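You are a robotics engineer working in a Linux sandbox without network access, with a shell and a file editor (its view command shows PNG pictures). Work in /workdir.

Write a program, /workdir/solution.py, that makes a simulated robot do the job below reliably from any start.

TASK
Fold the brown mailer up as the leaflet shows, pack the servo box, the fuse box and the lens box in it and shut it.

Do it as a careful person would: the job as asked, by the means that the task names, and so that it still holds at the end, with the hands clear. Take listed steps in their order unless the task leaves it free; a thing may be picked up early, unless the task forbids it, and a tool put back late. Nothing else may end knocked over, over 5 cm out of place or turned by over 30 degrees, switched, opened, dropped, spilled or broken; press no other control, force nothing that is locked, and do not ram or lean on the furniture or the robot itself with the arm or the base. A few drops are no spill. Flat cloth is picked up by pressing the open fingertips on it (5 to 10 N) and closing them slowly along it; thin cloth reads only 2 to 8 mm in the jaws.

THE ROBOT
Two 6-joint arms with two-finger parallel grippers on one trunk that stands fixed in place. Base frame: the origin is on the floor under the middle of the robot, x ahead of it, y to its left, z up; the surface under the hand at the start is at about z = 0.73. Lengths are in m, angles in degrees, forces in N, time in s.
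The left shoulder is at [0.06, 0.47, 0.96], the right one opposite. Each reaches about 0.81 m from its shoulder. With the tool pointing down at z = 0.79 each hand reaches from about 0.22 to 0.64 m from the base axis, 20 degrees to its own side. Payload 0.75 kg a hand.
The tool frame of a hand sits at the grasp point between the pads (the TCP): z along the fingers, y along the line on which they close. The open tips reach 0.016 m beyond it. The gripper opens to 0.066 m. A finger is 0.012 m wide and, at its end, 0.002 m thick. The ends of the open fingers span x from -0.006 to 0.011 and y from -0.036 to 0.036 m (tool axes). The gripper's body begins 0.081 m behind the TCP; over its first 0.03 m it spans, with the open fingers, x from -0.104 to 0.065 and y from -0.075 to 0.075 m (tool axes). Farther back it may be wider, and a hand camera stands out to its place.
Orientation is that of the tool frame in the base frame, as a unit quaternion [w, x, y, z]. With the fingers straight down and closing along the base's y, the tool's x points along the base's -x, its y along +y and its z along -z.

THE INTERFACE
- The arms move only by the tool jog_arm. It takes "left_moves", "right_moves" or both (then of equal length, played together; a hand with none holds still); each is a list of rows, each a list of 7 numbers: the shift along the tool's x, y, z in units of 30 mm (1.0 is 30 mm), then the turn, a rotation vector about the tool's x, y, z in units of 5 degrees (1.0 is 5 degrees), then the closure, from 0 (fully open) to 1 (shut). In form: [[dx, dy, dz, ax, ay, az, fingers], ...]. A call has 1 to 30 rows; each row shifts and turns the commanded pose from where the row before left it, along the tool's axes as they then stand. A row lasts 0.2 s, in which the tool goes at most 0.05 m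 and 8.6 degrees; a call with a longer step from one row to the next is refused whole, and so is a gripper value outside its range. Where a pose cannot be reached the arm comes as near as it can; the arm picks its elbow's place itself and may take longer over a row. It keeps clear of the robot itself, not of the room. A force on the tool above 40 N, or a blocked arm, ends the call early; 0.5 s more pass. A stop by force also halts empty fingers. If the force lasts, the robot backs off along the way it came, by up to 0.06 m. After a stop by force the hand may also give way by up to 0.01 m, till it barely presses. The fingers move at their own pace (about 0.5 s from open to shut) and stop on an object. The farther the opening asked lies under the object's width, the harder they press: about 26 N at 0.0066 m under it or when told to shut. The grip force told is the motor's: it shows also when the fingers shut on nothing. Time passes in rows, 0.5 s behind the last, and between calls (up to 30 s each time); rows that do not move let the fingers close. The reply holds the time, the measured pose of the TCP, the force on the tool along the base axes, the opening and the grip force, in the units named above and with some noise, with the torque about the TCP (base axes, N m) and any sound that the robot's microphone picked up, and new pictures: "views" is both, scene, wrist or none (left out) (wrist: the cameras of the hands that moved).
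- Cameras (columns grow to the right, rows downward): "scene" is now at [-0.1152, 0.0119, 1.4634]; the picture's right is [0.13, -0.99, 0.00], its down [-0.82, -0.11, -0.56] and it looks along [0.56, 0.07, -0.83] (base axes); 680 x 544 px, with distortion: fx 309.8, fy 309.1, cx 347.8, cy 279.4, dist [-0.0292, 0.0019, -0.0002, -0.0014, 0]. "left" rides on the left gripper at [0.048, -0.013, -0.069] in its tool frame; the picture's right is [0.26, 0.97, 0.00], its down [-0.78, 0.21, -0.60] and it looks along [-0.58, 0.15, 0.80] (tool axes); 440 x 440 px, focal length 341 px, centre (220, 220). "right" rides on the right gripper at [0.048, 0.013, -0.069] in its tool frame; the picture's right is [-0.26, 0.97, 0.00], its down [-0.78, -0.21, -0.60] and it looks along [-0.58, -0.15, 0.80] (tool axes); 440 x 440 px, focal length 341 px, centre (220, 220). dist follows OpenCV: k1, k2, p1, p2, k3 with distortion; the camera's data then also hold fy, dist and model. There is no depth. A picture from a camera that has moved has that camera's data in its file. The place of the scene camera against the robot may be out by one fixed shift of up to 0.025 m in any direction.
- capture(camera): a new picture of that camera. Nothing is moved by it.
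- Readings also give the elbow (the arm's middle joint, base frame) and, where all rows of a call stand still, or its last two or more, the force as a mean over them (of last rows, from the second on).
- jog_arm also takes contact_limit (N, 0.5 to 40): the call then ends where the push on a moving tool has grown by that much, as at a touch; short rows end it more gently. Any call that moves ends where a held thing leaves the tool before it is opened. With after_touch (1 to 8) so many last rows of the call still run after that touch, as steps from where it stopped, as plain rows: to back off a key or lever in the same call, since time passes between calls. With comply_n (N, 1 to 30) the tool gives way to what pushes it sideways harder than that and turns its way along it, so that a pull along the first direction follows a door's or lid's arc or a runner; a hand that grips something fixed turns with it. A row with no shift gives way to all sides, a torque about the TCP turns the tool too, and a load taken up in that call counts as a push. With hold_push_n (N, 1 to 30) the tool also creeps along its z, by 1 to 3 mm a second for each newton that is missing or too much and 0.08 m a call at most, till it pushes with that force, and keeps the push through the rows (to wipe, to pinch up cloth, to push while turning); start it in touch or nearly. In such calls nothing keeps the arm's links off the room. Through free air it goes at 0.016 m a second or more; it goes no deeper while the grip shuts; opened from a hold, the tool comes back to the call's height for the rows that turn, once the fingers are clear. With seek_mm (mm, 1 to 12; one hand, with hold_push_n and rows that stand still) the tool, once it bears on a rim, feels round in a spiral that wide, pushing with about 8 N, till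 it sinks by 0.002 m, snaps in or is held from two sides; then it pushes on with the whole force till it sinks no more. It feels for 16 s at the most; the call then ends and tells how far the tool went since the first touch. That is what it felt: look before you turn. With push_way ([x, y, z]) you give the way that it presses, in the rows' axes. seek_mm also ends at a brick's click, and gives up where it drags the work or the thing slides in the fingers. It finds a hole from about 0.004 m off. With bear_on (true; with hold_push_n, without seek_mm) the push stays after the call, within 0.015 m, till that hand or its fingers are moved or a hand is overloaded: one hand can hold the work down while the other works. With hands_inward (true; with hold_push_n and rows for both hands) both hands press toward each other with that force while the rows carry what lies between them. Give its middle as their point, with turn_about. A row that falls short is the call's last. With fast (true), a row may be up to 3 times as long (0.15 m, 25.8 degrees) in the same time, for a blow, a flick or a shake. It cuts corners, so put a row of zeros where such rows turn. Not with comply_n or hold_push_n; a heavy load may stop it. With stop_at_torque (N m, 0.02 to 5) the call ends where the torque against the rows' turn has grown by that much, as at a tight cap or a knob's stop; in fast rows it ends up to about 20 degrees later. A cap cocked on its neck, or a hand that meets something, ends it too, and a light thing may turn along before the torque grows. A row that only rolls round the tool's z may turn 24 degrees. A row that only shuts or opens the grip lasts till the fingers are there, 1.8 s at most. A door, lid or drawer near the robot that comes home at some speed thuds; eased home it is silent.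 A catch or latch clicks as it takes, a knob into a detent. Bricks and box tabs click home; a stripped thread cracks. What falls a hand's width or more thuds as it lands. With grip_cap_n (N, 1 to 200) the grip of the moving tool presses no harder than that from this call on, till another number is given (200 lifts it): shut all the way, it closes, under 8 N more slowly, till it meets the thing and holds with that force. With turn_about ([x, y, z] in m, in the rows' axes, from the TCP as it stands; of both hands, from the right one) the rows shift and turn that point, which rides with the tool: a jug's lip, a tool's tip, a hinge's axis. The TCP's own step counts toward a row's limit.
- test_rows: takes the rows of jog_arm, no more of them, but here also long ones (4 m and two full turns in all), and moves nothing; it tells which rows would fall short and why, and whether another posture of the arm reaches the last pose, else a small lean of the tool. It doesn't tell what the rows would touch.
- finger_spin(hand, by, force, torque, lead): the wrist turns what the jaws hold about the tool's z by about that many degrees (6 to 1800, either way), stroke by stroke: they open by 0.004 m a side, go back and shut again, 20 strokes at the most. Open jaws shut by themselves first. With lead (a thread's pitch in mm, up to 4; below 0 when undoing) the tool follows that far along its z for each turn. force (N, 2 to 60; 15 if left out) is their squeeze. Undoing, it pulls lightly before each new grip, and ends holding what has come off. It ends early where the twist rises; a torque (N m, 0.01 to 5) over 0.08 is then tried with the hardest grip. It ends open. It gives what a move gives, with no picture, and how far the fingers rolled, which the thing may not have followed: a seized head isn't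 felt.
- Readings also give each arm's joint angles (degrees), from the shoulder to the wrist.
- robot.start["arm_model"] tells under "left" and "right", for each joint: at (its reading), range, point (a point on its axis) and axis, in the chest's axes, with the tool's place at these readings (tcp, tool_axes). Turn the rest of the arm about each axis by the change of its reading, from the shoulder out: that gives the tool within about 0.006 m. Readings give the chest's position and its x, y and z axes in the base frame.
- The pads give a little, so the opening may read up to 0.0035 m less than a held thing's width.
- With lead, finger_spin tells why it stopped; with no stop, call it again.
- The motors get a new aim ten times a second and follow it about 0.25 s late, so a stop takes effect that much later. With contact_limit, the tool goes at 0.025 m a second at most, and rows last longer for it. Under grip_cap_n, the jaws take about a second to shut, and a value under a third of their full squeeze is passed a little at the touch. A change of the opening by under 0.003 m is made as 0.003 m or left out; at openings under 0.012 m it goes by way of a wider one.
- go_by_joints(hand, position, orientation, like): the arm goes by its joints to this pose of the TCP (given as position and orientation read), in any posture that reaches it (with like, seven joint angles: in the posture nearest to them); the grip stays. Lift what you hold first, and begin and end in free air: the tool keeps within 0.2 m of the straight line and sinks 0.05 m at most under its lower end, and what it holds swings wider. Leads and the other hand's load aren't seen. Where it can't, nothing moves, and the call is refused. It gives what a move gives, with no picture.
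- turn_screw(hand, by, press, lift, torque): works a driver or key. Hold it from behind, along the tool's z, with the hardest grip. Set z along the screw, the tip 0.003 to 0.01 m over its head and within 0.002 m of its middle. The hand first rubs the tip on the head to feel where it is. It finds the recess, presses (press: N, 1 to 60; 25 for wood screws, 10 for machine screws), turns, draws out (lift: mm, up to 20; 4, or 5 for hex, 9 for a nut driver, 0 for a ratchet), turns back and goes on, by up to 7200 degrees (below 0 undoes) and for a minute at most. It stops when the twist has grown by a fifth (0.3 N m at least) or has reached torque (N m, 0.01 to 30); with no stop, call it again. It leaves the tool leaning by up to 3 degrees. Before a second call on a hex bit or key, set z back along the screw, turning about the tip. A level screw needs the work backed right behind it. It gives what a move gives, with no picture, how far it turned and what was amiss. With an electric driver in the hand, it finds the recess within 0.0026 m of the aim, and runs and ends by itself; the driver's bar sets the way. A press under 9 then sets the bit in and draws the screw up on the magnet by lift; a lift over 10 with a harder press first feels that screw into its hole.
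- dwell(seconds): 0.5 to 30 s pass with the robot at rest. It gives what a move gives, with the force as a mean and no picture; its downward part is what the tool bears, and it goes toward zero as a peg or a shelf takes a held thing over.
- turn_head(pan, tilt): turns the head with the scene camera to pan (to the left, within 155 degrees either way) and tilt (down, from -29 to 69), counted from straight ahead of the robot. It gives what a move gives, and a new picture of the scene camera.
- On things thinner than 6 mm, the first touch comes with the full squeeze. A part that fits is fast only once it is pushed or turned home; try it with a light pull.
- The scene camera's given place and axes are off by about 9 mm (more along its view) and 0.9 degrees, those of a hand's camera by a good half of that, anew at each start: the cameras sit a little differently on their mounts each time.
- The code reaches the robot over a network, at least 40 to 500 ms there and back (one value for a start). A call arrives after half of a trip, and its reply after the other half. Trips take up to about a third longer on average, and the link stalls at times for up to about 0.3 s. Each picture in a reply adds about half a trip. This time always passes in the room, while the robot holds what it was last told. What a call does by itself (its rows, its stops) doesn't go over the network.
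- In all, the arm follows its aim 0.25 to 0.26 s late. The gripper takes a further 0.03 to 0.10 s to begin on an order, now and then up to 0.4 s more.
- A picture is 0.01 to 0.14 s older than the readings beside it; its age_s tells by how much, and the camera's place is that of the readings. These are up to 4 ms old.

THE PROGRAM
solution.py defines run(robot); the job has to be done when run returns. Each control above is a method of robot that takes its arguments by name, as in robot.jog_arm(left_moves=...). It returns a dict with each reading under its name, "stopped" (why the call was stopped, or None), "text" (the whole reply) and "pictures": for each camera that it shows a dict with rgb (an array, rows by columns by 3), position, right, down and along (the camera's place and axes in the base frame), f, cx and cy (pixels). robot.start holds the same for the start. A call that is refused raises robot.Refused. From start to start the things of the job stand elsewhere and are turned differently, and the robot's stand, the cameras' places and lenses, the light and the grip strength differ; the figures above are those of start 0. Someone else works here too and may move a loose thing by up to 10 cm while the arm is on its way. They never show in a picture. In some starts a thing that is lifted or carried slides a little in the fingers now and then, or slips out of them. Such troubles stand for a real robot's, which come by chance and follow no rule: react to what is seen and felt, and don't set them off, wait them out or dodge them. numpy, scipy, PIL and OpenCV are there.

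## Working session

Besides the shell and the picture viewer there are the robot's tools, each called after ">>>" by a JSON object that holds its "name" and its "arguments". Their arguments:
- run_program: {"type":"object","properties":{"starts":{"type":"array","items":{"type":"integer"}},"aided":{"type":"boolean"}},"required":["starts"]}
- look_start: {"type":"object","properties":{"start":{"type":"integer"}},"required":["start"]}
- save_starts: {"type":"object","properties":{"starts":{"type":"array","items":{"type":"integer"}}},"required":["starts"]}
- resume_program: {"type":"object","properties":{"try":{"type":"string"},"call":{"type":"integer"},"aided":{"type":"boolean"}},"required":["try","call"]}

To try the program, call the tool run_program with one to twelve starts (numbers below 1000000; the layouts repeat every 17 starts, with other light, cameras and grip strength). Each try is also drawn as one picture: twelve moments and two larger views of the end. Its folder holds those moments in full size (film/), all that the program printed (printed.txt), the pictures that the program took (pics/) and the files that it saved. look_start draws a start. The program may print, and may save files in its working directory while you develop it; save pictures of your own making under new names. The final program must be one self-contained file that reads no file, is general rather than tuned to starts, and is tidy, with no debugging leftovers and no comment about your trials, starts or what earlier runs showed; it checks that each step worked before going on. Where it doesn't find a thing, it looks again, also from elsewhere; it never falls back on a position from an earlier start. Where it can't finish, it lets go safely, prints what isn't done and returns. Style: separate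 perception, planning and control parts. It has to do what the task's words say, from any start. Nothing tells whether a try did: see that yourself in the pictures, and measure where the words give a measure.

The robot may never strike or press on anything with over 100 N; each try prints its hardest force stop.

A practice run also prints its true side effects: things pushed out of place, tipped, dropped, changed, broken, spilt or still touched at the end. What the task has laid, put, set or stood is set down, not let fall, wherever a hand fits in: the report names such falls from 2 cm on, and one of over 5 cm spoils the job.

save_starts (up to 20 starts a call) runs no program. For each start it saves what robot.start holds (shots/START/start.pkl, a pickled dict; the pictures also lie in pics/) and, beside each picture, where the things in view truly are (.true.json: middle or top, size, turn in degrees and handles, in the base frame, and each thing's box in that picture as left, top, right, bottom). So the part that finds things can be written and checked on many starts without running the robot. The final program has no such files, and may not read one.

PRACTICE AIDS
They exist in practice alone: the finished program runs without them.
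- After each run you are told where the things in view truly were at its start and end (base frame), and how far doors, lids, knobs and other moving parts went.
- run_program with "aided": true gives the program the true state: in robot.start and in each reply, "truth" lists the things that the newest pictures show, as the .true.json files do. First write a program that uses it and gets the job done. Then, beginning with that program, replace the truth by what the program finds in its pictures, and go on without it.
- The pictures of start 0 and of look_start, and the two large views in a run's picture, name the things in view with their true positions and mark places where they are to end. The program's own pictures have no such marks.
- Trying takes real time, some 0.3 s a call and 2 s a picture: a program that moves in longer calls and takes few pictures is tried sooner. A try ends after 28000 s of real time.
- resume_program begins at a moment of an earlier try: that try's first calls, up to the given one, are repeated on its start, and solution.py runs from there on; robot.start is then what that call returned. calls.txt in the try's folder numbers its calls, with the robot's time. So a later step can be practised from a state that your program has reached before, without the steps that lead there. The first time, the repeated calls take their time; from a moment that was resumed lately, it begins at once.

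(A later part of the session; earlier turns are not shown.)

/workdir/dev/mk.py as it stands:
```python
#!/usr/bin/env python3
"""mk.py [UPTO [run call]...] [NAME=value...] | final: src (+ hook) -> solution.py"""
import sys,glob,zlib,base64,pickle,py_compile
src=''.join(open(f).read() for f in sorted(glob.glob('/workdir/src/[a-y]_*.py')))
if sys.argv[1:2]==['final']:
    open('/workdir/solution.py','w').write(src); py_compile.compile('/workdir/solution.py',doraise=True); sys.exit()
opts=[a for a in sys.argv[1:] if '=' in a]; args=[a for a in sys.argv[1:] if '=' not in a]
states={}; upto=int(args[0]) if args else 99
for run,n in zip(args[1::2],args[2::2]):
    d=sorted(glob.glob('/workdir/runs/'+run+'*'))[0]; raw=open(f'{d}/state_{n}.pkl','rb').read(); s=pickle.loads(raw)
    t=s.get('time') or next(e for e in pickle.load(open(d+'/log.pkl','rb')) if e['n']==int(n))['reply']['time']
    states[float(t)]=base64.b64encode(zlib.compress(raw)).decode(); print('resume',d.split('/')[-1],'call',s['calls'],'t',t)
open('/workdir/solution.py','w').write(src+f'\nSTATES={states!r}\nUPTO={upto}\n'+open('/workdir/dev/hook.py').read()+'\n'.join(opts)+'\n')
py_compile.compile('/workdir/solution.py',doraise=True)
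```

```bash
cd /workdir; python3 dev/mk.py 99 CHEAT=True RETRIES=8
```

```text
(no output)
```

>>> {"name": "run_program", "arguments": {"starts": [2,3,5,7,9,11,15], "aided": true}}

```text
start 2: the program ran to its end; ended at 1593 s after 656 calls; force stops 3, the hardest at 48 N; side effects: none; picture: runs/085_start2/film.png
truly, at the start (base frame, m): brown mailer middle [0.318, -0.034, 0.731], turned -114.0 degrees; servo box middle [0.349, -0.276, 0.739], turned 32.0 degrees; brown mailer inside top [0.322, -0.036, 0.733], turned -114.0 degrees; fuse box middle [0.408, 0.239, 0.739], turned 119.0 degrees; lens box middle [0.269, 0.169, 0.739], turned 66.0 degrees; brown mailer left front ear middle [0.288, 0.105, 0.731], turned to -0.0 degrees (shut 90.0, open 0.0); brown mailer left wall top middle [0.382, 0.108, 0.731], turned to 0.0 degrees (shut 90.0, open 0.0); brown mailer left inner wall middle [0.395, 0.138, 0.731], turned to 0.0 degrees (shut 90.0, open 0.0); brown mailer left outer wall middle [0.368, 0.078, 0.731], turned to -0.0 degrees (shut 90.0, open 0.0); brown mailer right back ear middle [0.349, -0.174, 0.731], turned to 0.0 degrees (shut 90.0, open 0.0); brown mailer right outer wall middle [0.269, -0.147, 0.731], turned to -0.0 degrees (shut 90.0, open 0.0); brown mailer back wall middle [0.397, -0.069, 0.731], turned to -0.0 degrees (shut 90.0, open 0.0); brown mailer right wall top middle [0.255, -0.177, 0.731], turned to 0.0 degrees (shut 90.0, open 0.0); brown mailer left back ear middle [0.442, 0.036, 0.731], turned to 0.0 degrees (shut 90.0, open 0.0); brown mailer front wall middle [0.24, 0.0, 0.731], turned to 0.0 degrees (shut 90.0, open 0.0); brown mailer right inner wall middle [0.242, -0.206, 0.731],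 turned to 0.0 degrees (shut 90.0, open 0.0)
truly, at the end (base frame, m): brown mailer middle [0.373, -0.025, 0.732], turned -90.0 degrees; servo box middle [0.319, -0.281, 0.739], turned 90.0 degrees; brown mailer inside top [0.377, -0.025, 0.733], turned -90.0 degrees; fuse box middle [0.527, 0.217, 0.739], turned 90.0 degrees; lens box middle [0.274, 0.256, 0.739], turned -1.0 degrees; measuring glass middle [0.355, 0.38, 0.763], turned -70.0 degrees; hopper cover middle [0.25, 0.445, 0.742], turned -90.0 degrees; clamp knob middle [0.23, 0.565, 0.741], turned -90.0 degrees; swing arm middle [0.309, 0.562, 0.741], turned -96.0 degrees; glass cradle middle [0.46, 0.385, 0.742], turned -90.0 degrees; brown mailer right inner wall middle [0.374, -0.211, 0.743], turned to 23.2 degrees (shut 90.0, open 0.0); stand base middle [0.44, 0.555, 0.741], turned -90.0 degrees; brown mailer right wall top middle [0.374, -0.181, 0.731], turned to -0.0 degrees (shut 90.0, open 0.0); brown mailer right front ear middle [0.337, -0.112, 0.763], turned to 95.4 degrees (shut 90.0, open 0.0); brown mailer right outer wall middle [0.374, -0.148, 0.732], turned to -0.0 degrees (shut 90.0, open 0.0); brown mailer right lid wing middle [0.469, -0.128, 0.839], turned to 0.4 degrees (shut 90.0, open 0.0)
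truly, parts that move: brown mailer left front ear turns from 90 (shut) to 0 (open) degrees: -0 at the start, -1.3 to 159.9 on the way, 91.6 at the end; brown mailer left wall top turns from 90 (shut) to 0 (open) degrees: 0 at the start, -0.5 to 62.7 on the way, 35.5 at the end; brown mailer left inner wall turns from 90 (shut) to 0 (open) degrees: 0 at the start, 0 to 116.7 on the way, 66.1 at the end; brown mailer left outer wall turns from 90 (shut) to 0 (open) degrees: -0 at the start, -0.2 to 92.5 on the way, 53 at the end; brown mailer right back ear turns from 90 (shut) to 0 (open) degrees: 0 at the start, -4 to 148.1 on the way, 87.7 at the end; brown mailer right outer wall turns from 90 (shut) to 0 (open) degrees: -0 at the start, -3.4 to 1.6 on the way, -0 at the end; brown mailer back wall turns from 90 (shut) to 0 (open) degrees: -0 at the start, -0.1 to 137.4 on the way, 69.7 at the end; brown mailer right wall top turns from 90 (shut) to 0 (open) degrees: 0 at the start, -1.6 to 4.4 on the way, -0 at the end
STOPPED in fold and lock the side walls: could not lock the left wall

start 3: the program ran to its end; ended at 528 s after 255 calls; force stops 0; side effects: none; picture: runs/085_start3/film.png
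truly, at the start (base frame, m): brown mailer middle [0.277, 0.036, 0.731], turned -106.0 degrees; servo box middle [0.373, -0.202, 0.739], turned -158.0 degrees; brown mailer inside top [0.281, 0.035, 0.733], turned -106.0 degrees; fuse box middle [0.292, 0.298, 0.739], turned -170.0 degrees; lens box middle [0.476, 0.29, 0.739], turned 120.0 degrees; brown mailer left inner wall middle [0.329, 0.217, 0.731], turned to 0.0 degrees (shut 90.0, open 0.0); brown mailer left wall top middle [0.32, 0.186, 0.731], turned to 0.0 degrees (shut 90.0, open 0.0); brown mailer left outer wall middle [0.311, 0.155, 0.731], turned to -0.0 degrees (shut 90.0, open 0.0); brown mailer left back ear middle [0.39, 0.124, 0.731], turned to 0.0 degrees (shut 90.0, open 0.0); measuring glass middle [0.355, 0.43, 0.763], turned -70.0 degrees; brown mailer left front ear middle [0.227, 0.17, 0.731], turned to -0.0 degrees (shut 90.0, open 0.0); brown mailer right outer wall middle [0.243, -0.082, 0.731], turned to -0.0 degrees (shut 90.0, open 0.0); brown mailer right back ear middle [0.327, -0.097, 0.731], turned to 0.0 degrees (shut 90.0, open 0.0); brown mailer left lid wing middle [0.47, 0.089, 0.731], turned to 0.0 degrees (shut 90.0, open 0.0); glass cradle middle [0.46, 0.435, 0.742], turned -90.0 degrees; brown mailer back wall middle [0.36, 0.013, 0.731], turned to -0.0 degrees (shut 90.0, open 0.0)
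truly, at the end (base frame, m): brown mailer middle [0.278, 0.003, 0.732], turned -90.0 degrees; servo box middle [0.373, -0.202, 0.739], turned -158.0 degrees; brown mailer inside top [0.282, 0.003, 0.733], turned -90.0 degrees; fuse box middle [0.314, 0.344, 0.739], turned -175.0 degrees; lens box middle [0.476, 0.29, 0.739], turned 120.0 degrees; brown mailer right lid wing middle [0.353, -0.101, 0.845], turned to 1.2 degrees (shut 90.0, open 0.0); brown mailer right inner wall middle [0.276, -0.184, 0.74], turned to 17.6 degrees (shut 90.0, open 0.0); brown mailer right back ear middle [0.339, -0.112, 0.759], turned to -1.1 degrees (shut 90.0, open 0.0); brown mailer right wall top middle [0.276, -0.153, 0.732], turned to -0.7 degrees (shut 90.0, open 0.0); brown mailer right outer wall middle [0.277, -0.12, 0.732], turned to 0.0 degrees (shut 90.0, open 0.0); brown mailer lid middle [0.354, 0.003, 0.844], turned to 1.3 degrees (shut 90.0, open 0.0); brown mailer tuck flap middle [0.366, 0.002, 0.924], turned to 1.4 degrees (shut 90.0, open 0.0); measuring glass middle [0.355, 0.43, 0.763], turned -70.0 degrees; brown mailer back wall middle [0.34, 0.003, 0.761], turned to 79.4 degrees (shut 90.0, open 0.0); hopper cover middle [0.25, 0.495, 0.742], turned -90.0 degrees; glass cradle middle [0.46, 0.435, 0.742], turned -90.0 degrees
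truly, parts that move: brown mailer left inner wall turns from 90 (shut) to 0 (open) degrees: 0 at the start, 0 to 43.4 on the way, 18.2 at the end; brown mailer left wall top turns from 90 (shut) to 0 (open) degrees: 0 at the start, -0.4 to 1.4 on the way, -0.3 at the end; brown mailer left outer wall turns from 90 (shut) to 0 (open) degrees: -0 at the start, -0.2 to 0.2 on the way, 0 at the end; brown mailer left back ear turns from 90 (shut) to 0 (open) degrees: 0 at the start, -1.1 to 0.3 on the way, -1.1 at the end; brown mailer left front ear turns from 90 (shut) to 0 (open) degrees: -0 at the start, -0 to -0 on the way, 0 at the end; brown mailer right outer wall turns from 90 (shut) to 0 (open) degrees: -0 at the start, -3 to 1.9 on the way, 0 at the end; brown mailer right back ear turns from 90 (shut) to 0 (open) degrees: 0 at the start, -3.8 to 1.4 on the way, -1.1 at the end; brown mailer left lid wing turns from 90 (shut) to 0 (open) degrees: 0 at the start, -23.4 to 40.6 on the way, 2.2 at the end
STOPPED in raise the front wall: could not move the boxes out of the way

start 5: the program ran to its end; ended at 1808 s after 770 calls; force stops 0; side effects: none; picture: runs/085_start5/film.png
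truly, at the start (base frame, m): brown mailer middle [0.323, 0.058, 0.731], turned -111.0 degrees; servo box middle [0.375, -0.202, 0.739], turned 12.0 degrees; brown mailer inside top [0.326, 0.056, 0.733], turned -111.0 degrees; fuse box middle [0.525, 0.35, 0.739], turned 27.0 degrees; lens box middle [0.577, 0.161, 0.739], turned -147.0 degrees; measuring glass middle [0.405, 0.43, 0.763], turned -70.0 degrees; brown mailer left inner wall middle [0.39, 0.233, 0.731], turned to 0.0 degrees (shut 90.0, open 0.0); glass cradle middle [0.51, 0.435, 0.742], turned -90.0 degrees; brown mailer left wall top middle [0.378, 0.203, 0.731], turned to 0.0 degrees (shut 90.0, open 0.0); brown mailer right outer wall middle [0.279, -0.057, 0.731], turned to -0.0 degrees (shut 90.0, open 0.0); brown mailer left outer wall middle [0.367, 0.172, 0.731], turned to -0.0 degrees (shut 90.0, open 0.0); brown mailer right wall top middle [0.267, -0.088, 0.731], turned to 0.0 degrees (shut 90.0, open 0.0); brown mailer right front ear middle [0.202, -0.019, 0.731], turned to -0.0 degrees (shut 90.0, open 0.0); brown mailer left back ear middle [0.443, 0.134, 0.731], turned to 0.0 degrees (shut 90.0, open 0.0); brown mailer right inner wall middle [0.255, -0.118, 0.731], turned to 0.0 degrees (shut 90.0, open 0.0); brown mailer right back ear middle [0.36, -0.08, 0.731], turned to 0.0 degrees (shut 90.0, open 0.0)
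truly, at the end (base frame, m): hopper cover middle [0.3, 0.495, 0.742], turned -90.0 degrees; measuring glass middle [0.405, 0.43, 0.763], turned -70.0 degrees; clamp knob middle [0.28, 0.615, 0.741], turned -90.0 degrees; swing arm middle [0.359, 0.612, 0.741], turned -96.0 degrees; glass cradle middle [0.51, 0.435, 0.742], turned -90.0 degrees; brown mailer right wall top middle [0.376, -0.098, 0.79], turned to 94.9 degrees (shut 90.0, open 0.0); brown mailer right outer wall middle [0.376, -0.102, 0.761], turned to 89.6 degrees (shut 90.0, open 0.0); stand base middle [0.49, 0.605, 0.741], turned -90.0 degrees; brown mailer left wall top middle [0.387, 0.082, 0.791], turned to 78.7 degrees (shut 90.0, open 0.0); brown mailer right inner wall middle [0.376, -0.095, 0.761], turned to 85.3 degrees (shut 90.0, open 0.0); brown mailer left outer wall middle [0.388, 0.085, 0.761], turned to 89.6 degrees (shut 90.0, open 0.0); brown mailer left inner wall middle [0.387, 0.078, 0.763], turned to 100.4 degrees (shut 90.0, open 0.0); brown mailer left lid wing middle [0.387, 0.069, 0.767], turned to 102.7 degrees (shut 90.0, open 0.0); brown mailer lid middle [0.382, -0.008, 0.788], turned to 91.4 degrees (shut 90.0, open 0.0); stopper rod middle [0.408, 0.79, 0.806], turned -90.0 degrees; brown mailer front wall middle [0.325, -0.005, 0.761], turned to 89.4 degrees (shut 90.0, open 0.0)
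truly, parts that move: brown mailer left inner wall turns from 90 (shut) to 0 (open) degrees: 0 at the start, 0 to 111.6 on the way, 100.4 at the end; brown mailer left wall top turns from 90 (shut) to 0 (open) degrees: 0 at the start, -0.5 to 80.6 on the way, 78.7 at the end; brown mailer right outer wall turns from 90 (shut) to 0 (open) degrees: -0 at the start, -3.2 to 90.7 on the way, 89.6 at the end; brown mailer left outer wall turns from 90 (shut) to 0 (open) degrees: -0 at the start, -0.2 to 91 on the way, 89.6 at the end; brown mailer right wall top turns from 90 (shut) to 0 (open) degrees: 0 at the start, -1.4 to 98 on the way, 94.9 at the end; brown mailer right front ear turns from 90 (shut) to 0 (open) degrees: -0 at the start, -1 to 164.5 on the way, 89.5 at the end; brown mailer left back ear turns from 90 (shut) to 0 (open) degrees: 0 at the start, -1.1 to 154.5 on the way, 89.5 at the end; brown mailer right inner wall turns from 90 (shut) to 0 (open) degrees: 0 at the start, 0 to 110 on the way, 85.3 at the end
DONE

start 7: the program ran to its end; ended at 1343 s after 584 calls; force stops 0; side effects: none; picture: runs/085_start7/film.png
truly, at the start (base frame, m): brown mailer middle [0.347, -0.014, 0.731], turned -53.0 degrees; servo box middle [0.503, -0.252, 0.739], turned 179.0 degrees; brown mailer inside top [0.35, -0.012, 0.733], turned -53.0 degrees; fuse box middle [0.31, 0.279, 0.739], turned 149.0 degrees; lens box middle [0.314, 0.212, 0.739], turned -167.0 degrees; brown mailer left back ear middle [0.346, 0.129, 0.731], turned to 0.0 degrees (shut 90.0, open 0.0); brown mailer left wall top middle [0.254, 0.111, 0.731], turned to 0.0 degrees (shut 90.0, open 0.0); brown mailer left outer wall middle [0.273, 0.085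, 0.731], turned to -0.0 degrees (shut 90.0, open 0.0); brown mailer left inner wall middle [0.234, 0.137, 0.731], turned to 0.0 degrees (shut 90.0, open 0.0); brown mailer left lid wing middle [0.422, 0.172, 0.731], turned to 0.0 degrees (shut 90.0, open 0.0); brown mailer front wall middle [0.278, -0.065, 0.731], turned to 0.0 degrees (shut 90.0, open 0.0); brown mailer back wall middle [0.416, 0.038, 0.731], turned to -0.0 degrees (shut 90.0, open 0.0); measuring glass middle [0.405, 0.33, 0.763], turned -70.0 degrees; brown mailer left front ear middle [0.21, 0.027, 0.731], turned to -0.0 degrees (shut 90.0, open 0.0); brown mailer lid middle [0.483, 0.088, 0.731], turned to -0.0 degrees (shut 90.0, open 0.0); brown mailer right front ear middle [0.348, -0.157, 0.731], turned to -0.0 degrees (shut 90.0, open 0.0)
truly, at the end (base frame, m): brown mailer middle [0.354, -0.017, 0.731], turned -104.0 degrees; servo box middle [0.522, -0.256, 0.739], turned -90.0 degrees; brown mailer inside top [0.358, -0.018, 0.733], turned -104.0 degrees; fuse box middle [0.31, 0.279, 0.739], turned 149.0 degrees; lens box middle [0.314, 0.212, 0.739], turned -167.0 degrees; hopper cover middle [0.3, 0.395, 0.742], turned -90.0 degrees; clamp knob middle [0.28, 0.515, 0.741], turned -90.0 degrees; measuring glass middle [0.405, 0.33, 0.763], turned -70.0 degrees; swing arm middle [0.359, 0.512, 0.741], turned -96.0 degrees; brown mailer right inner wall middle [0.309, -0.198, 0.741], turned to 18.2 degrees (shut 90.0, open 0.0); stand base middle [0.49, 0.505, 0.741], turned -90.0 degrees; brown mailer right wall top middle [0.316, -0.168, 0.732], turned to 0.1 degrees (shut 90.0, open 0.0); brown mailer right lid wing middle [0.439, -0.145, 0.831], turned to 1.5 degrees (shut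 90.0, open 0.0); glass cradle middle [0.51, 0.335, 0.742], turned -90.0 degrees; brown mailer left inner wall middle [0.399, 0.165, 0.741], turned to 15.4 degrees (shut 90.0, open 0.0); brown mailer right outer wall middle [0.324, -0.136, 0.732], turned to 0.0 degrees (shut 90.0, open 0.0)
truly, parts that move: brown mailer left back ear turns from 90 (shut) to 0 (open) degrees: 0 at the start, -4.6 to 146.2 on the way, 73.7 at the end; brown mailer left wall top turns from 90 (shut) to 0 (open) degrees: 0 at the start, -0.7 to 3.3 on the way, 0.2 at the end; brown mailer left outer wall turns from 90 (shut) to 0 (open) degrees: -0 at the start, -3 to 2 on the way, 1 at the end; brown mailer left inner wall turns from 90 (shut) to 0 (open) degrees: 0 at the start, 0 to 44 on the way, 15.4 at the end; brown mailer left lid wing turns from 90 (shut) to 0 (open) degrees: 0 at the start, -0.1 to 1.1 on the way, -0.1 at the end; brown mailer front wall turns from 90 (shut) to 0 (open) degrees: 0 at the start, 0 to 125 on the way, 59.4 at the end; brown mailer back wall turns from 90 (shut) to 0 (open) degrees: -0 at the start, -0.1 to 137.8 on the way, 55.4 at the end; brown mailer left front ear turns from 90 (shut) to 0 (open) degrees: -0 at the start, -0 to 156.3 on the way, 75.9 at the end
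STOPPED in fold and lock the side walls: could not lock the right wall

start 9: the program ran to its end; ended at 1360 s after 642 calls; force stops 3, the hardest at 60 N; side effects: none; picture: runs/085_start9/film.png
truly, at the start (base frame, m): brown mailer middle [0.279, 0.081, 0.731], turned -121.0 degrees; servo box middle [0.36, -0.196, 0.739], turned -162.0 degrees; brown mailer inside top [0.283, 0.078, 0.733], turned -121.0 degrees; fuse box middle [0.517, 0.248, 0.739], turned -29.0 degrees; lens box middle [0.258, 0.316, 0.739], turned -136.0 degrees; brown mailer right lid wing middle [0.371, -0.097, 0.731], turned to 0.0 degrees (shut 90.0, open 0.0); brown mailer right back ear middle [0.291, -0.062, 0.731], turned to 0.0 degrees (shut 90.0, open 0.0); brown mailer lid middle [0.425, -0.008, 0.731], turned to -0.0 degrees (shut 90.0, open 0.0); brown mailer back wall middle [0.353, 0.036, 0.731], turned to -0.0 degrees (shut 90.0, open 0.0); brown mailer right outer wall middle [0.215, -0.024, 0.731], turned to -0.0 degrees (shut 90.0, open 0.0); brown mailer right wall top middle [0.198, -0.052, 0.731], turned to 0.0 degrees (shut 90.0, open 0.0); brown mailer tuck flap middle [0.493, -0.051, 0.731], turned to -0.0 degrees (shut 90.0, open 0.0); brown mailer right inner wall middle [0.181, -0.08, 0.731], turned to 0.0 degrees (shut 90.0, open 0.0); measuring glass middle [0.355, 0.43, 0.763], turned -70.0 degrees; brown mailer left lid wing middle [0.479, 0.079, 0.731], turned to 0.0 degrees (shut 90.0, open 0.0); brown mailer left back ear middle [0.411, 0.134, 0.731], turned to 0.0 degrees (shut 90.0, open 0.0)
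truly, at the end (base frame, m): brown mailer middle [0.38, -0.012, 0.731], turned -87.0 degrees; servo box middle [0.471, -0.208, 0.739], turned -90.0 degrees; brown mailer inside top [0.384, -0.012, 0.733], turned -87.0 degrees; fuse box middle [0.517, 0.248, 0.739], turned -29.0 degrees; lens box middle [0.258, 0.316, 0.739], turned -136.0 degrees; measuring glass middle [0.355, 0.43, 0.763], turned -70.0 degrees; hopper cover middle [0.25, 0.495, 0.742], turned -90.0 degrees; glass cradle middle [0.46, 0.435, 0.742], turned -90.0 degrees; clamp knob middle [0.23, 0.615, 0.741], turned -90.0 degrees; swing arm middle [0.309, 0.612, 0.741], turned -96.0 degrees; brown mailer right inner wall middle [0.391, -0.199, 0.739], turned to 15.3 degrees (shut 90.0, open 0.0); brown mailer right wall top middle [0.389, -0.167, 0.732], turned to -0.5 degrees (shut 90.0, open 0.0); stand base middle [0.44, 0.605, 0.741], turned -90.0 degrees; brown mailer left wall top middle [0.372, 0.118, 0.782], turned to 38.8 degrees (shut 90.0, open 0.0); brown mailer left inner wall middle [0.374, 0.091, 0.797], turned to 64.8 degrees (shut 90.0, open 0.0); brown mailer right front ear middle [0.348, -0.101, 0.763], turned to 96.6 degrees (shut 90.0, open 0.0)
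truly, parts that move: brown mailer right lid wing turns from 90 (shut) to 0 (open) degrees: 0 at the start, 0 to 1 on the way, 0.5 at the end; brown mailer right back ear turns from 90 (shut) to 0 (open) degrees: 0 at the start, -4.9 to 148.9 on the way, 88.4 at the end; brown mailer lid turns from 90 (shut) to 0 (open) degrees: -0 at the start, -1.1 to 13.1 on the way, -0.2 at the end; brown mailer back wall turns from 90 (shut) to 0 (open) degrees: -0 at the start, -0.1 to 138 on the way, 77.2 at the end; brown mailer right outer wall turns from 90 (shut) to 0 (open) degrees: -0 at the start, -4.5 to 2.4 on the way, 0.2 at the end; brown mailer right wall top turns from 90 (shut) to 0 (open) degrees: 0 at the start, -1 to 2.3 on the way, -0.5 at the end; brown mailer tuck flap turns from 90 (shut) to 0 (open) degrees: -0 at the start, -0 to 1.9 on the way, 0.7 at the end; brown mailer right inner wall turns from 90 (shut) to 0 (open) degrees: 0 at the start, 0 to 44.3 on the way, 15.3 at the end
STOPPED in fold and lock the side walls: could not lock the left wall

start 11: the program ran to its end; ended at 1472 s after 664 calls; force stops 3, the hardest at 61 N; side effects: none; picture: runs/085_start11/film.png
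truly, at the start (base frame, m): brown mailer middle [0.3, 0.184, 0.731], turned -114.0 degrees; servo box middle [0.326, -0.127, 0.739], turned -19.0 degrees; brown mailer inside top [0.303, 0.182, 0.733], turned -114.0 degrees; fuse box middle [0.284, 0.432, 0.739], turned -134.0 degrees; lens box middle [0.463, 0.411, 0.739], turned 69.0 degrees; brown mailer right outer wall middle [0.249, 0.072, 0.731], turned to -0.0 degrees (shut 90.0, open 0.0); brown mailer right wall top middle [0.236, 0.042, 0.731], turned to 0.0 degrees (shut 90.0, open 0.0); brown mailer right back ear middle [0.33, 0.045, 0.731], turned to 0.0 degrees (shut 90.0, open 0.0); brown mailer right inner wall middle [0.222, 0.012, 0.731], turned to 0.0 degrees (shut 90.0, open 0.0); measuring glass middle [0.355, 0.53, 0.763], turned -70.0 degrees; brown mailer right lid wing middle [0.413, 0.019, 0.731], turned to 0.0 degrees (shut 90.0, open 0.0); brown mailer back wall middle [0.378, 0.149, 0.731], turned to -0.0 degrees (shut 90.0, open 0.0); brown mailer front wall middle [0.222, 0.219, 0.731], turned to 0.0 degrees (shut 90.0, open 0.0); brown mailer left inner wall middle [0.377, 0.356, 0.731], turned to 0.0 degrees (shut 90.0, open 0.0); brown mailer lid middle [0.455, 0.114, 0.731], turned to -0.0 degrees (shut 90.0, open 0.0); glass cradle middle [0.46, 0.535, 0.742], turned -90.0 degrees
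truly, at the end (base frame, m): brown mailer middle [0.387, 0.057, 0.731], turned -89.0 degrees; servo box middle [0.484, -0.15, 0.739], turned 180.0 degrees; brown mailer inside top [0.391, 0.057, 0.733], turned -89.0 degrees; fuse box middle [0.284, 0.432, 0.739], turned -134.0 degrees; lens box middle [0.463, 0.411, 0.739], turned 69.0 degrees; measuring glass middle [0.355, 0.53, 0.763], turned -70.0 degrees; hopper cover middle [0.25, 0.595, 0.742], turned -90.0 degrees; brown mailer left wall top middle [0.384, 0.187, 0.781], turned to 35.1 degrees (shut 90.0, open 0.0); brown mailer left inner wall middle [0.385, 0.16, 0.796], turned to 70.6 degrees (shut 90.0, open 0.0); glass cradle middle [0.46, 0.535, 0.742], turned -90.0 degrees; brown mailer left outer wall middle [0.384, 0.168, 0.755], turned to 51.6 degrees (shut 90.0, open 0.0); brown mailer left front ear middle [0.349, 0.146, 0.763], turned to 89.5 degrees (shut 90.0, open 0.0); brown mailer left lid wing middle [0.477, 0.162, 0.841], turned to -2.5 degrees (shut 90.0, open 0.0); brown mailer left back ear middle [0.426, 0.147, 0.766], turned to 91.5 degrees (shut 90.0, open 0.0); brown mailer right inner wall middle [0.391, -0.13, 0.74], turned to 15.4 degrees (shut 90.0, open 0.0); clamp knob middle [0.23, 0.715, 0.741], turned -90.0 degrees
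truly, parts that move: brown mailer right outer wall turns from 90 (shut) to 0 (open) degrees: -0 at the start, -6.3 to 1.7 on the way, 0.2 at the end; brown mailer right wall top turns from 90 (shut) to 0 (open) degrees: 0 at the start, -0.6 to 2.6 on the way, -0 at the end; brown mailer right back ear turns from 90 (shut) to 0 (open) degrees: 0 at the start, -3.6 to 145.3 on the way, 86.3 at the end; brown mailer right inner wall turns from 90 (shut) to 0 (open) degrees: 0 at the start, 0 to 44.5 on the way, 15.4 at the end; brown mailer right lid wing turns from 90 (shut) to 0 (open) degrees: 0 at the start, 0 to 1.4 on the way, 0.5 at the end; brown mailer back wall turns from 90 (shut) to 0 (open) degrees: -0 at the start, -0.2 to 137.1 on the way, 72.6 at the end; brown mailer front wall turns from 90 (shut) to 0 (open) degrees: 0 at the start, 0 to 137.2 on the way, 81.6 at the end; brown mailer left inner wall turns from 90 (shut) to 0 (open) degrees: 0 at the start, 0 to 124.4 on the way, 70.6 at the end
STOPPED in fold and lock the side walls: could not lock the left wall

start 15: the program ran to its end; ended at 886 s after 340 calls; force stops 0; side effects: none; picture: runs/085_start15/film.png
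truly, at the start (base frame, m): brown mailer middle [0.23, 0.191, 0.731], turned -107.0 degrees; servo box middle [0.45, -0.067, 0.739], turned -84.0 degrees; brown mailer inside top [0.234, 0.19, 0.733], turned -107.0 degrees; fuse box middle [0.394, 0.412, 0.739], turned 25.0 degrees; lens box middle [0.439, 0.321, 0.739], turned -70.0 degrees; brown mailer right back ear middle [0.278, 0.057, 0.731], turned to 0.0 degrees (shut 90.0, open 0.0); brown mailer right outer wall middle [0.195, 0.073, 0.731], turned to -0.0 degrees (shut 90.0, open 0.0); brown mailer right wall top middle [0.185, 0.042, 0.731], turned to 0.0 degrees (shut 90.0, open 0.0); brown mailer right lid wing middle [0.364, 0.042, 0.731], turned to 0.0 degrees (shut 90.0, open 0.0); brown mailer right inner wall middle [0.176, 0.011, 0.731], turned to 0.0 degrees (shut 90.0, open 0.0); brown mailer back wall middle [0.313, 0.166, 0.731], turned to -0.0 degrees (shut 90.0, open 0.0); brown mailer lid middle [0.393, 0.142, 0.731], turned to -0.0 degrees (shut 90.0, open 0.0); measuring glass middle [0.305, 0.48, 0.763], turned -70.0 degrees; brown mailer tuck flap middle [0.471, 0.118, 0.731], turned to -0.0 degrees (shut 90.0, open 0.0); brown mailer left inner wall middle [0.284, 0.371, 0.731], turned to 0.0 degrees (shut 90.0, open 0.0); brown mailer left wall top middle [0.275, 0.34, 0.731], turned to 0.0 degrees (shut 90.0, open 0.0)
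truly, at the end (base frame, m): brown mailer middle [0.23, 0.191, 0.731], turned -107.0 degrees; servo box middle [0.45, -0.067, 0.739], turned -84.0 degrees; brown mailer inside top [0.234, 0.19, 0.733], turned -107.0 degrees; fuse box middle [0.394, 0.412, 0.739], turned 25.0 degrees; lens box middle [0.439, 0.321, 0.739], turned -70.0 degrees; measuring glass middle [0.305, 0.48, 0.763], turned -70.0 degrees; brown mailer left inner wall middle [0.284, 0.371, 0.731], turned to 0.0 degrees (shut 90.0, open 0.0); brown mailer left wall top middle [0.275, 0.34, 0.731], turned to 0.0 degrees (shut 90.0, open 0.0); brown mailer left outer wall middle [0.266, 0.309, 0.731], turned to -0.0 degrees (shut 90.0, open 0.0); brown mailer left back ear middle [0.344, 0.277, 0.731], turned to 0.0 degrees (shut 90.0, open 0.0); glass cradle middle [0.41, 0.485, 0.742], turned -90.0 degrees; brown mailer left lid wing middle [0.424, 0.241, 0.731], turned to 0.0 degrees (shut 90.0, open 0.0); brown mailer back wall middle [0.313, 0.166, 0.731], turned to -0.0 degrees (shut 90.0, open 0.0); swing arm middle [0.259, 0.662, 0.741], turned -96.0 degrees; stand base middle [0.39, 0.655, 0.741], turned -90.0 degrees; brown mailer lid middle [0.393, 0.142, 0.731], turned to -0.0 degrees (shut 90.0, open 0.0)
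truly, parts that move: brown mailer right back ear turns from 90 (shut) to 0 (open) degrees: 0 at the start, 0 to 0 on the way, 0 at the end; brown mailer right outer wall turns from 90 (shut) to 0 (open) degrees: -0 at the start, -0 to -0 on the way, -0 at the end; brown mailer right wall top turns from 90 (shut) to 0 (open) degrees: 0 at the start, 0 to 0 on the way, 0 at the end; brown mailer right lid wing turns from 90 (shut) to 0 (open) degrees: 0 at the start, 0 to 0 on the way, 0 at the end; brown mailer right inner wall turns from 90 (shut) to 0 (open) degrees: 0 at the start, 0 to 0 on the way, 0 at the end; brown mailer back wall turns from 90 (shut) to 0 (open) degrees: -0 at the start, -0 to -0 on the way, -0 at the end; brown mailer lid turns from 90 (shut) to 0 (open) degrees: -0 at the start, -0 to -0 on the way, -0 at the end; brown mailer tuck flap turns from 90 (shut) to 0 (open) degrees: -0 at the start, -0 to -0 on the way, -0 at the end
STOPPED in lay the blank out within reach: could not tow the blank
```

View /workdir/runs/085_start5/film.png

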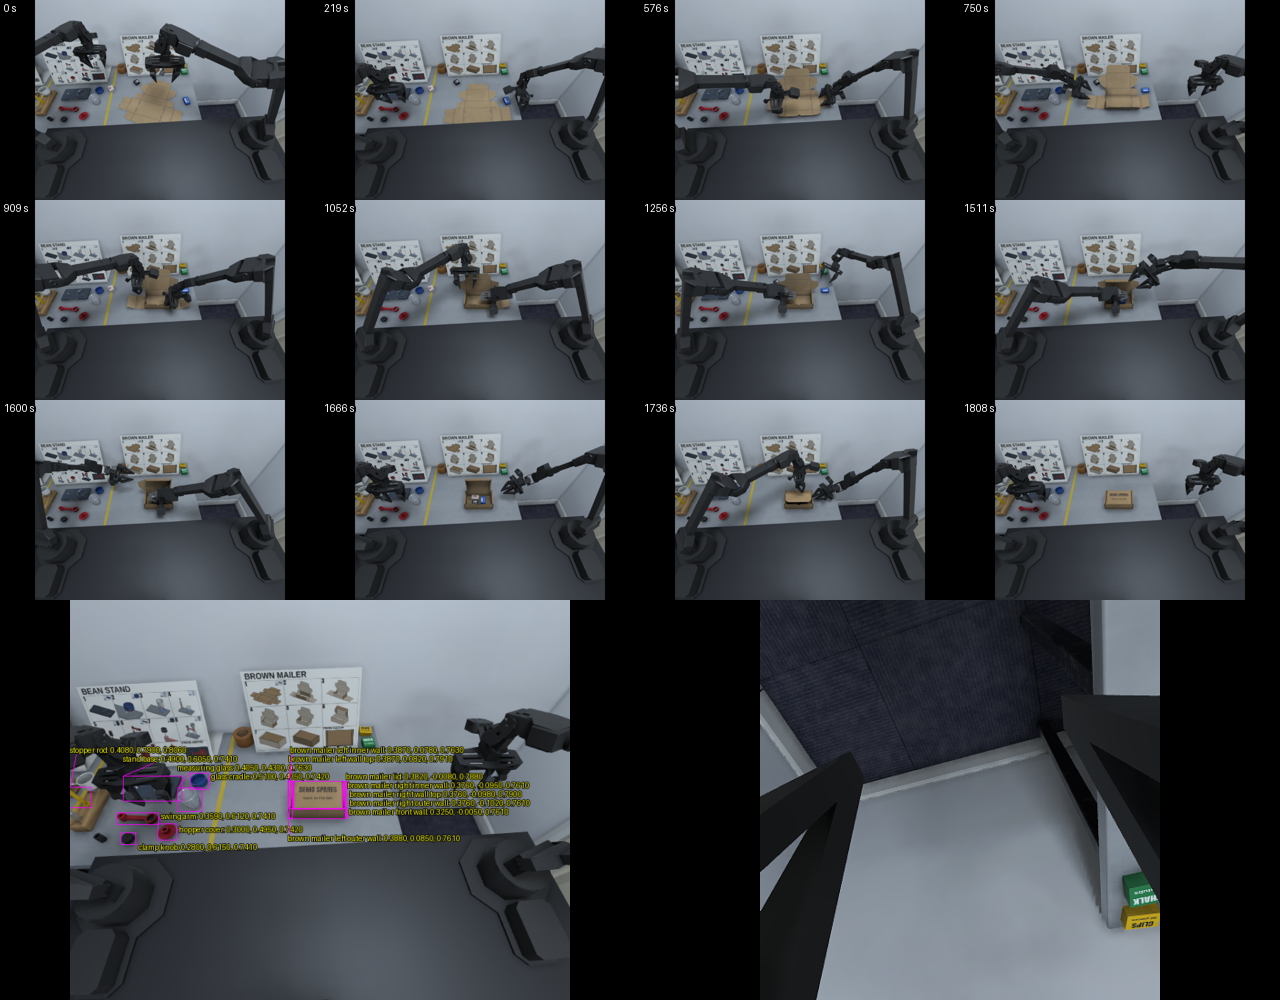

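```bash
cd /workdir; for s in 2 3 7 9 11 15; do echo "-- $s"; grep -E '^(While|RESULT)' runs/085_start$s/log.txt | cut -c1-150 | uniq -c; done; echo; grep -E '^(While|RESULT)|FALSE' runs/085_start5/log.txt | cut -c1-170
```

```text
-- 2
      1 While trying to lock the left wall: a move was cut short (stopped in row 7 (left hand): the force on the tool passed its limit at 48 N (the readings a
      1 While trying to lock the left wall: a move was cut short (stopped in row 5 (left hand): the force on the tool passed its limit at 40 N (the readings a
      1 While trying to lock the left wall: the wall has not rolled over.
      1 While trying to lock the left wall: a move was cut short (stopped in row 4 (left hand): the force on the tool passed its limit at 40 N (the readings a
      1 RESULT STOPPED in fold and lock the side walls: could not lock the left wall t=1592 cpu=192 M373,-25,0 f=80 rfe=95 ri=23
-- 3
      1 RESULT STOPPED in raise the front wall: could not move the boxes out of the way t=528 cpu=70 M278,3,0 b=79 ri=18
-- 7
      2 While trying to lock the right wall: the left arm cannot reach [ 0.4 -0.   0.8].
      2 While trying to lock the right wall: the left arm cannot reach [0.4 0.  0.8].
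      1 RESULT STOPPED in fold and lock the side walls: could not lock the right wall t=1342 cpu=204 M354,-17,-14 li=15 ri=18
-- 9
      1 While trying to lock the left wall: a move was cut short (stopped in row 6 (left hand): the force on the tool passed its limit at 60 N (the readings a
      1 While trying to lock the left wall: the wall's tabs have not caught.
      2 While trying to lock the left wall: a move was cut short (stopped in row 5 (left hand): the force on the tool passed its limit at 40 N (the readings a
      1 RESULT STOPPED in fold and lock the side walls: could not lock the left wall t=1360 cpu=211 M380,-12,3 f=80 lt=39 li=65 rfe=97 ri=15
-- 11
      1 While trying to lock the left wall: a move was cut short (stopped in row 5 (left hand): the force on the tool passed its limit at 41 N (the readings a
      1 While trying to lock the left wall: a move was cut short (stopped in row 3 (left hand): the force on the tool passed its limit at 61 N (the readings a
      1 While trying to lock the left wall: the wall's tabs have not caught.
      1 While trying to lock the left wall: a move was cut short (stopped in row 4 (left hand): the force on the tool passed its limit at 40 N (the readings a
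      1 RESULT STOPPED in fold and lock the side walls: could not lock the left wall t=1472 cpu=201 M387,57,1 f=81 b=72 lfe=90 lbe=92 lw=-2 lo=52 lt=35 li=71 
-- 15
      5 While trying to tow the blank: could not move the boxes out of the way.
      1 RESULT STOPPED in lay the blank out within reach: could not tow the blank t=886 cpu=80 M230,191,-17 

#367 LOOK turn_ear/bend/approach right 1.4s dP8.9,1.2,0.1 li=26~1(18)! FALSE 
#567 LOOK second_wall/fold_wall/measure right 12.1s dP8.2,2.4,0.2 lt=87~3(81)! li=95~3(100)! rt=90~4(81)! ri=84~4(98)! FALSE 
#571 LOOK second_wall/fold_wall/measure right 14.9s dP7.9,3.7,0.2 lt=87~3(81)! li=95~3(100)! rt=86~3(81)! ri=89~3(98)! FALSE 
#671 LOOK bend/measure right 3.1s dP7.5,4.2,0.4 lfe=90~3 lbe=90~3 lo=93~1(90)! lt=87~3(79)! li=95~3(100)! rw=96~1(103)! FALSE rt=85~3(81)! 
#717 LOOK crease/crease_lid/approach left 1.1s dP8.9,2.1,0.7 lfe=90~3 lbe=90~3 li=95~2(100)! rt=87~3(94)! ri=99~3(86)! FALSE 
#760 LOOK shut/measure left 7.9s dP7.2,2.3,0.5 l=55~8(91)! FALSE t=90~4 lfe=90~4 lbe=90~4 lw=90~4(103)! FALSE lt=83~2(79)! li=94~2(100)! rfe=90~3 rbe=90~3 rw=90~4(103)! F
#763 LOOK shut/measure left 4.8s dP6.9,1.8,0.6 t=90~4 lfe=90~4 lbe=90~4 lw=90~4(103)! FALSE li=96~2(100)! rfe=90~3 rbe=90~3 rw=90~4(103)! FALSE rt=85~2(95)! FALSE 
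RESULT DONE t=1808 cpu=316 M382,-8,-4 lt=79 rw=103 ro=90 rt=95 ri=85
```

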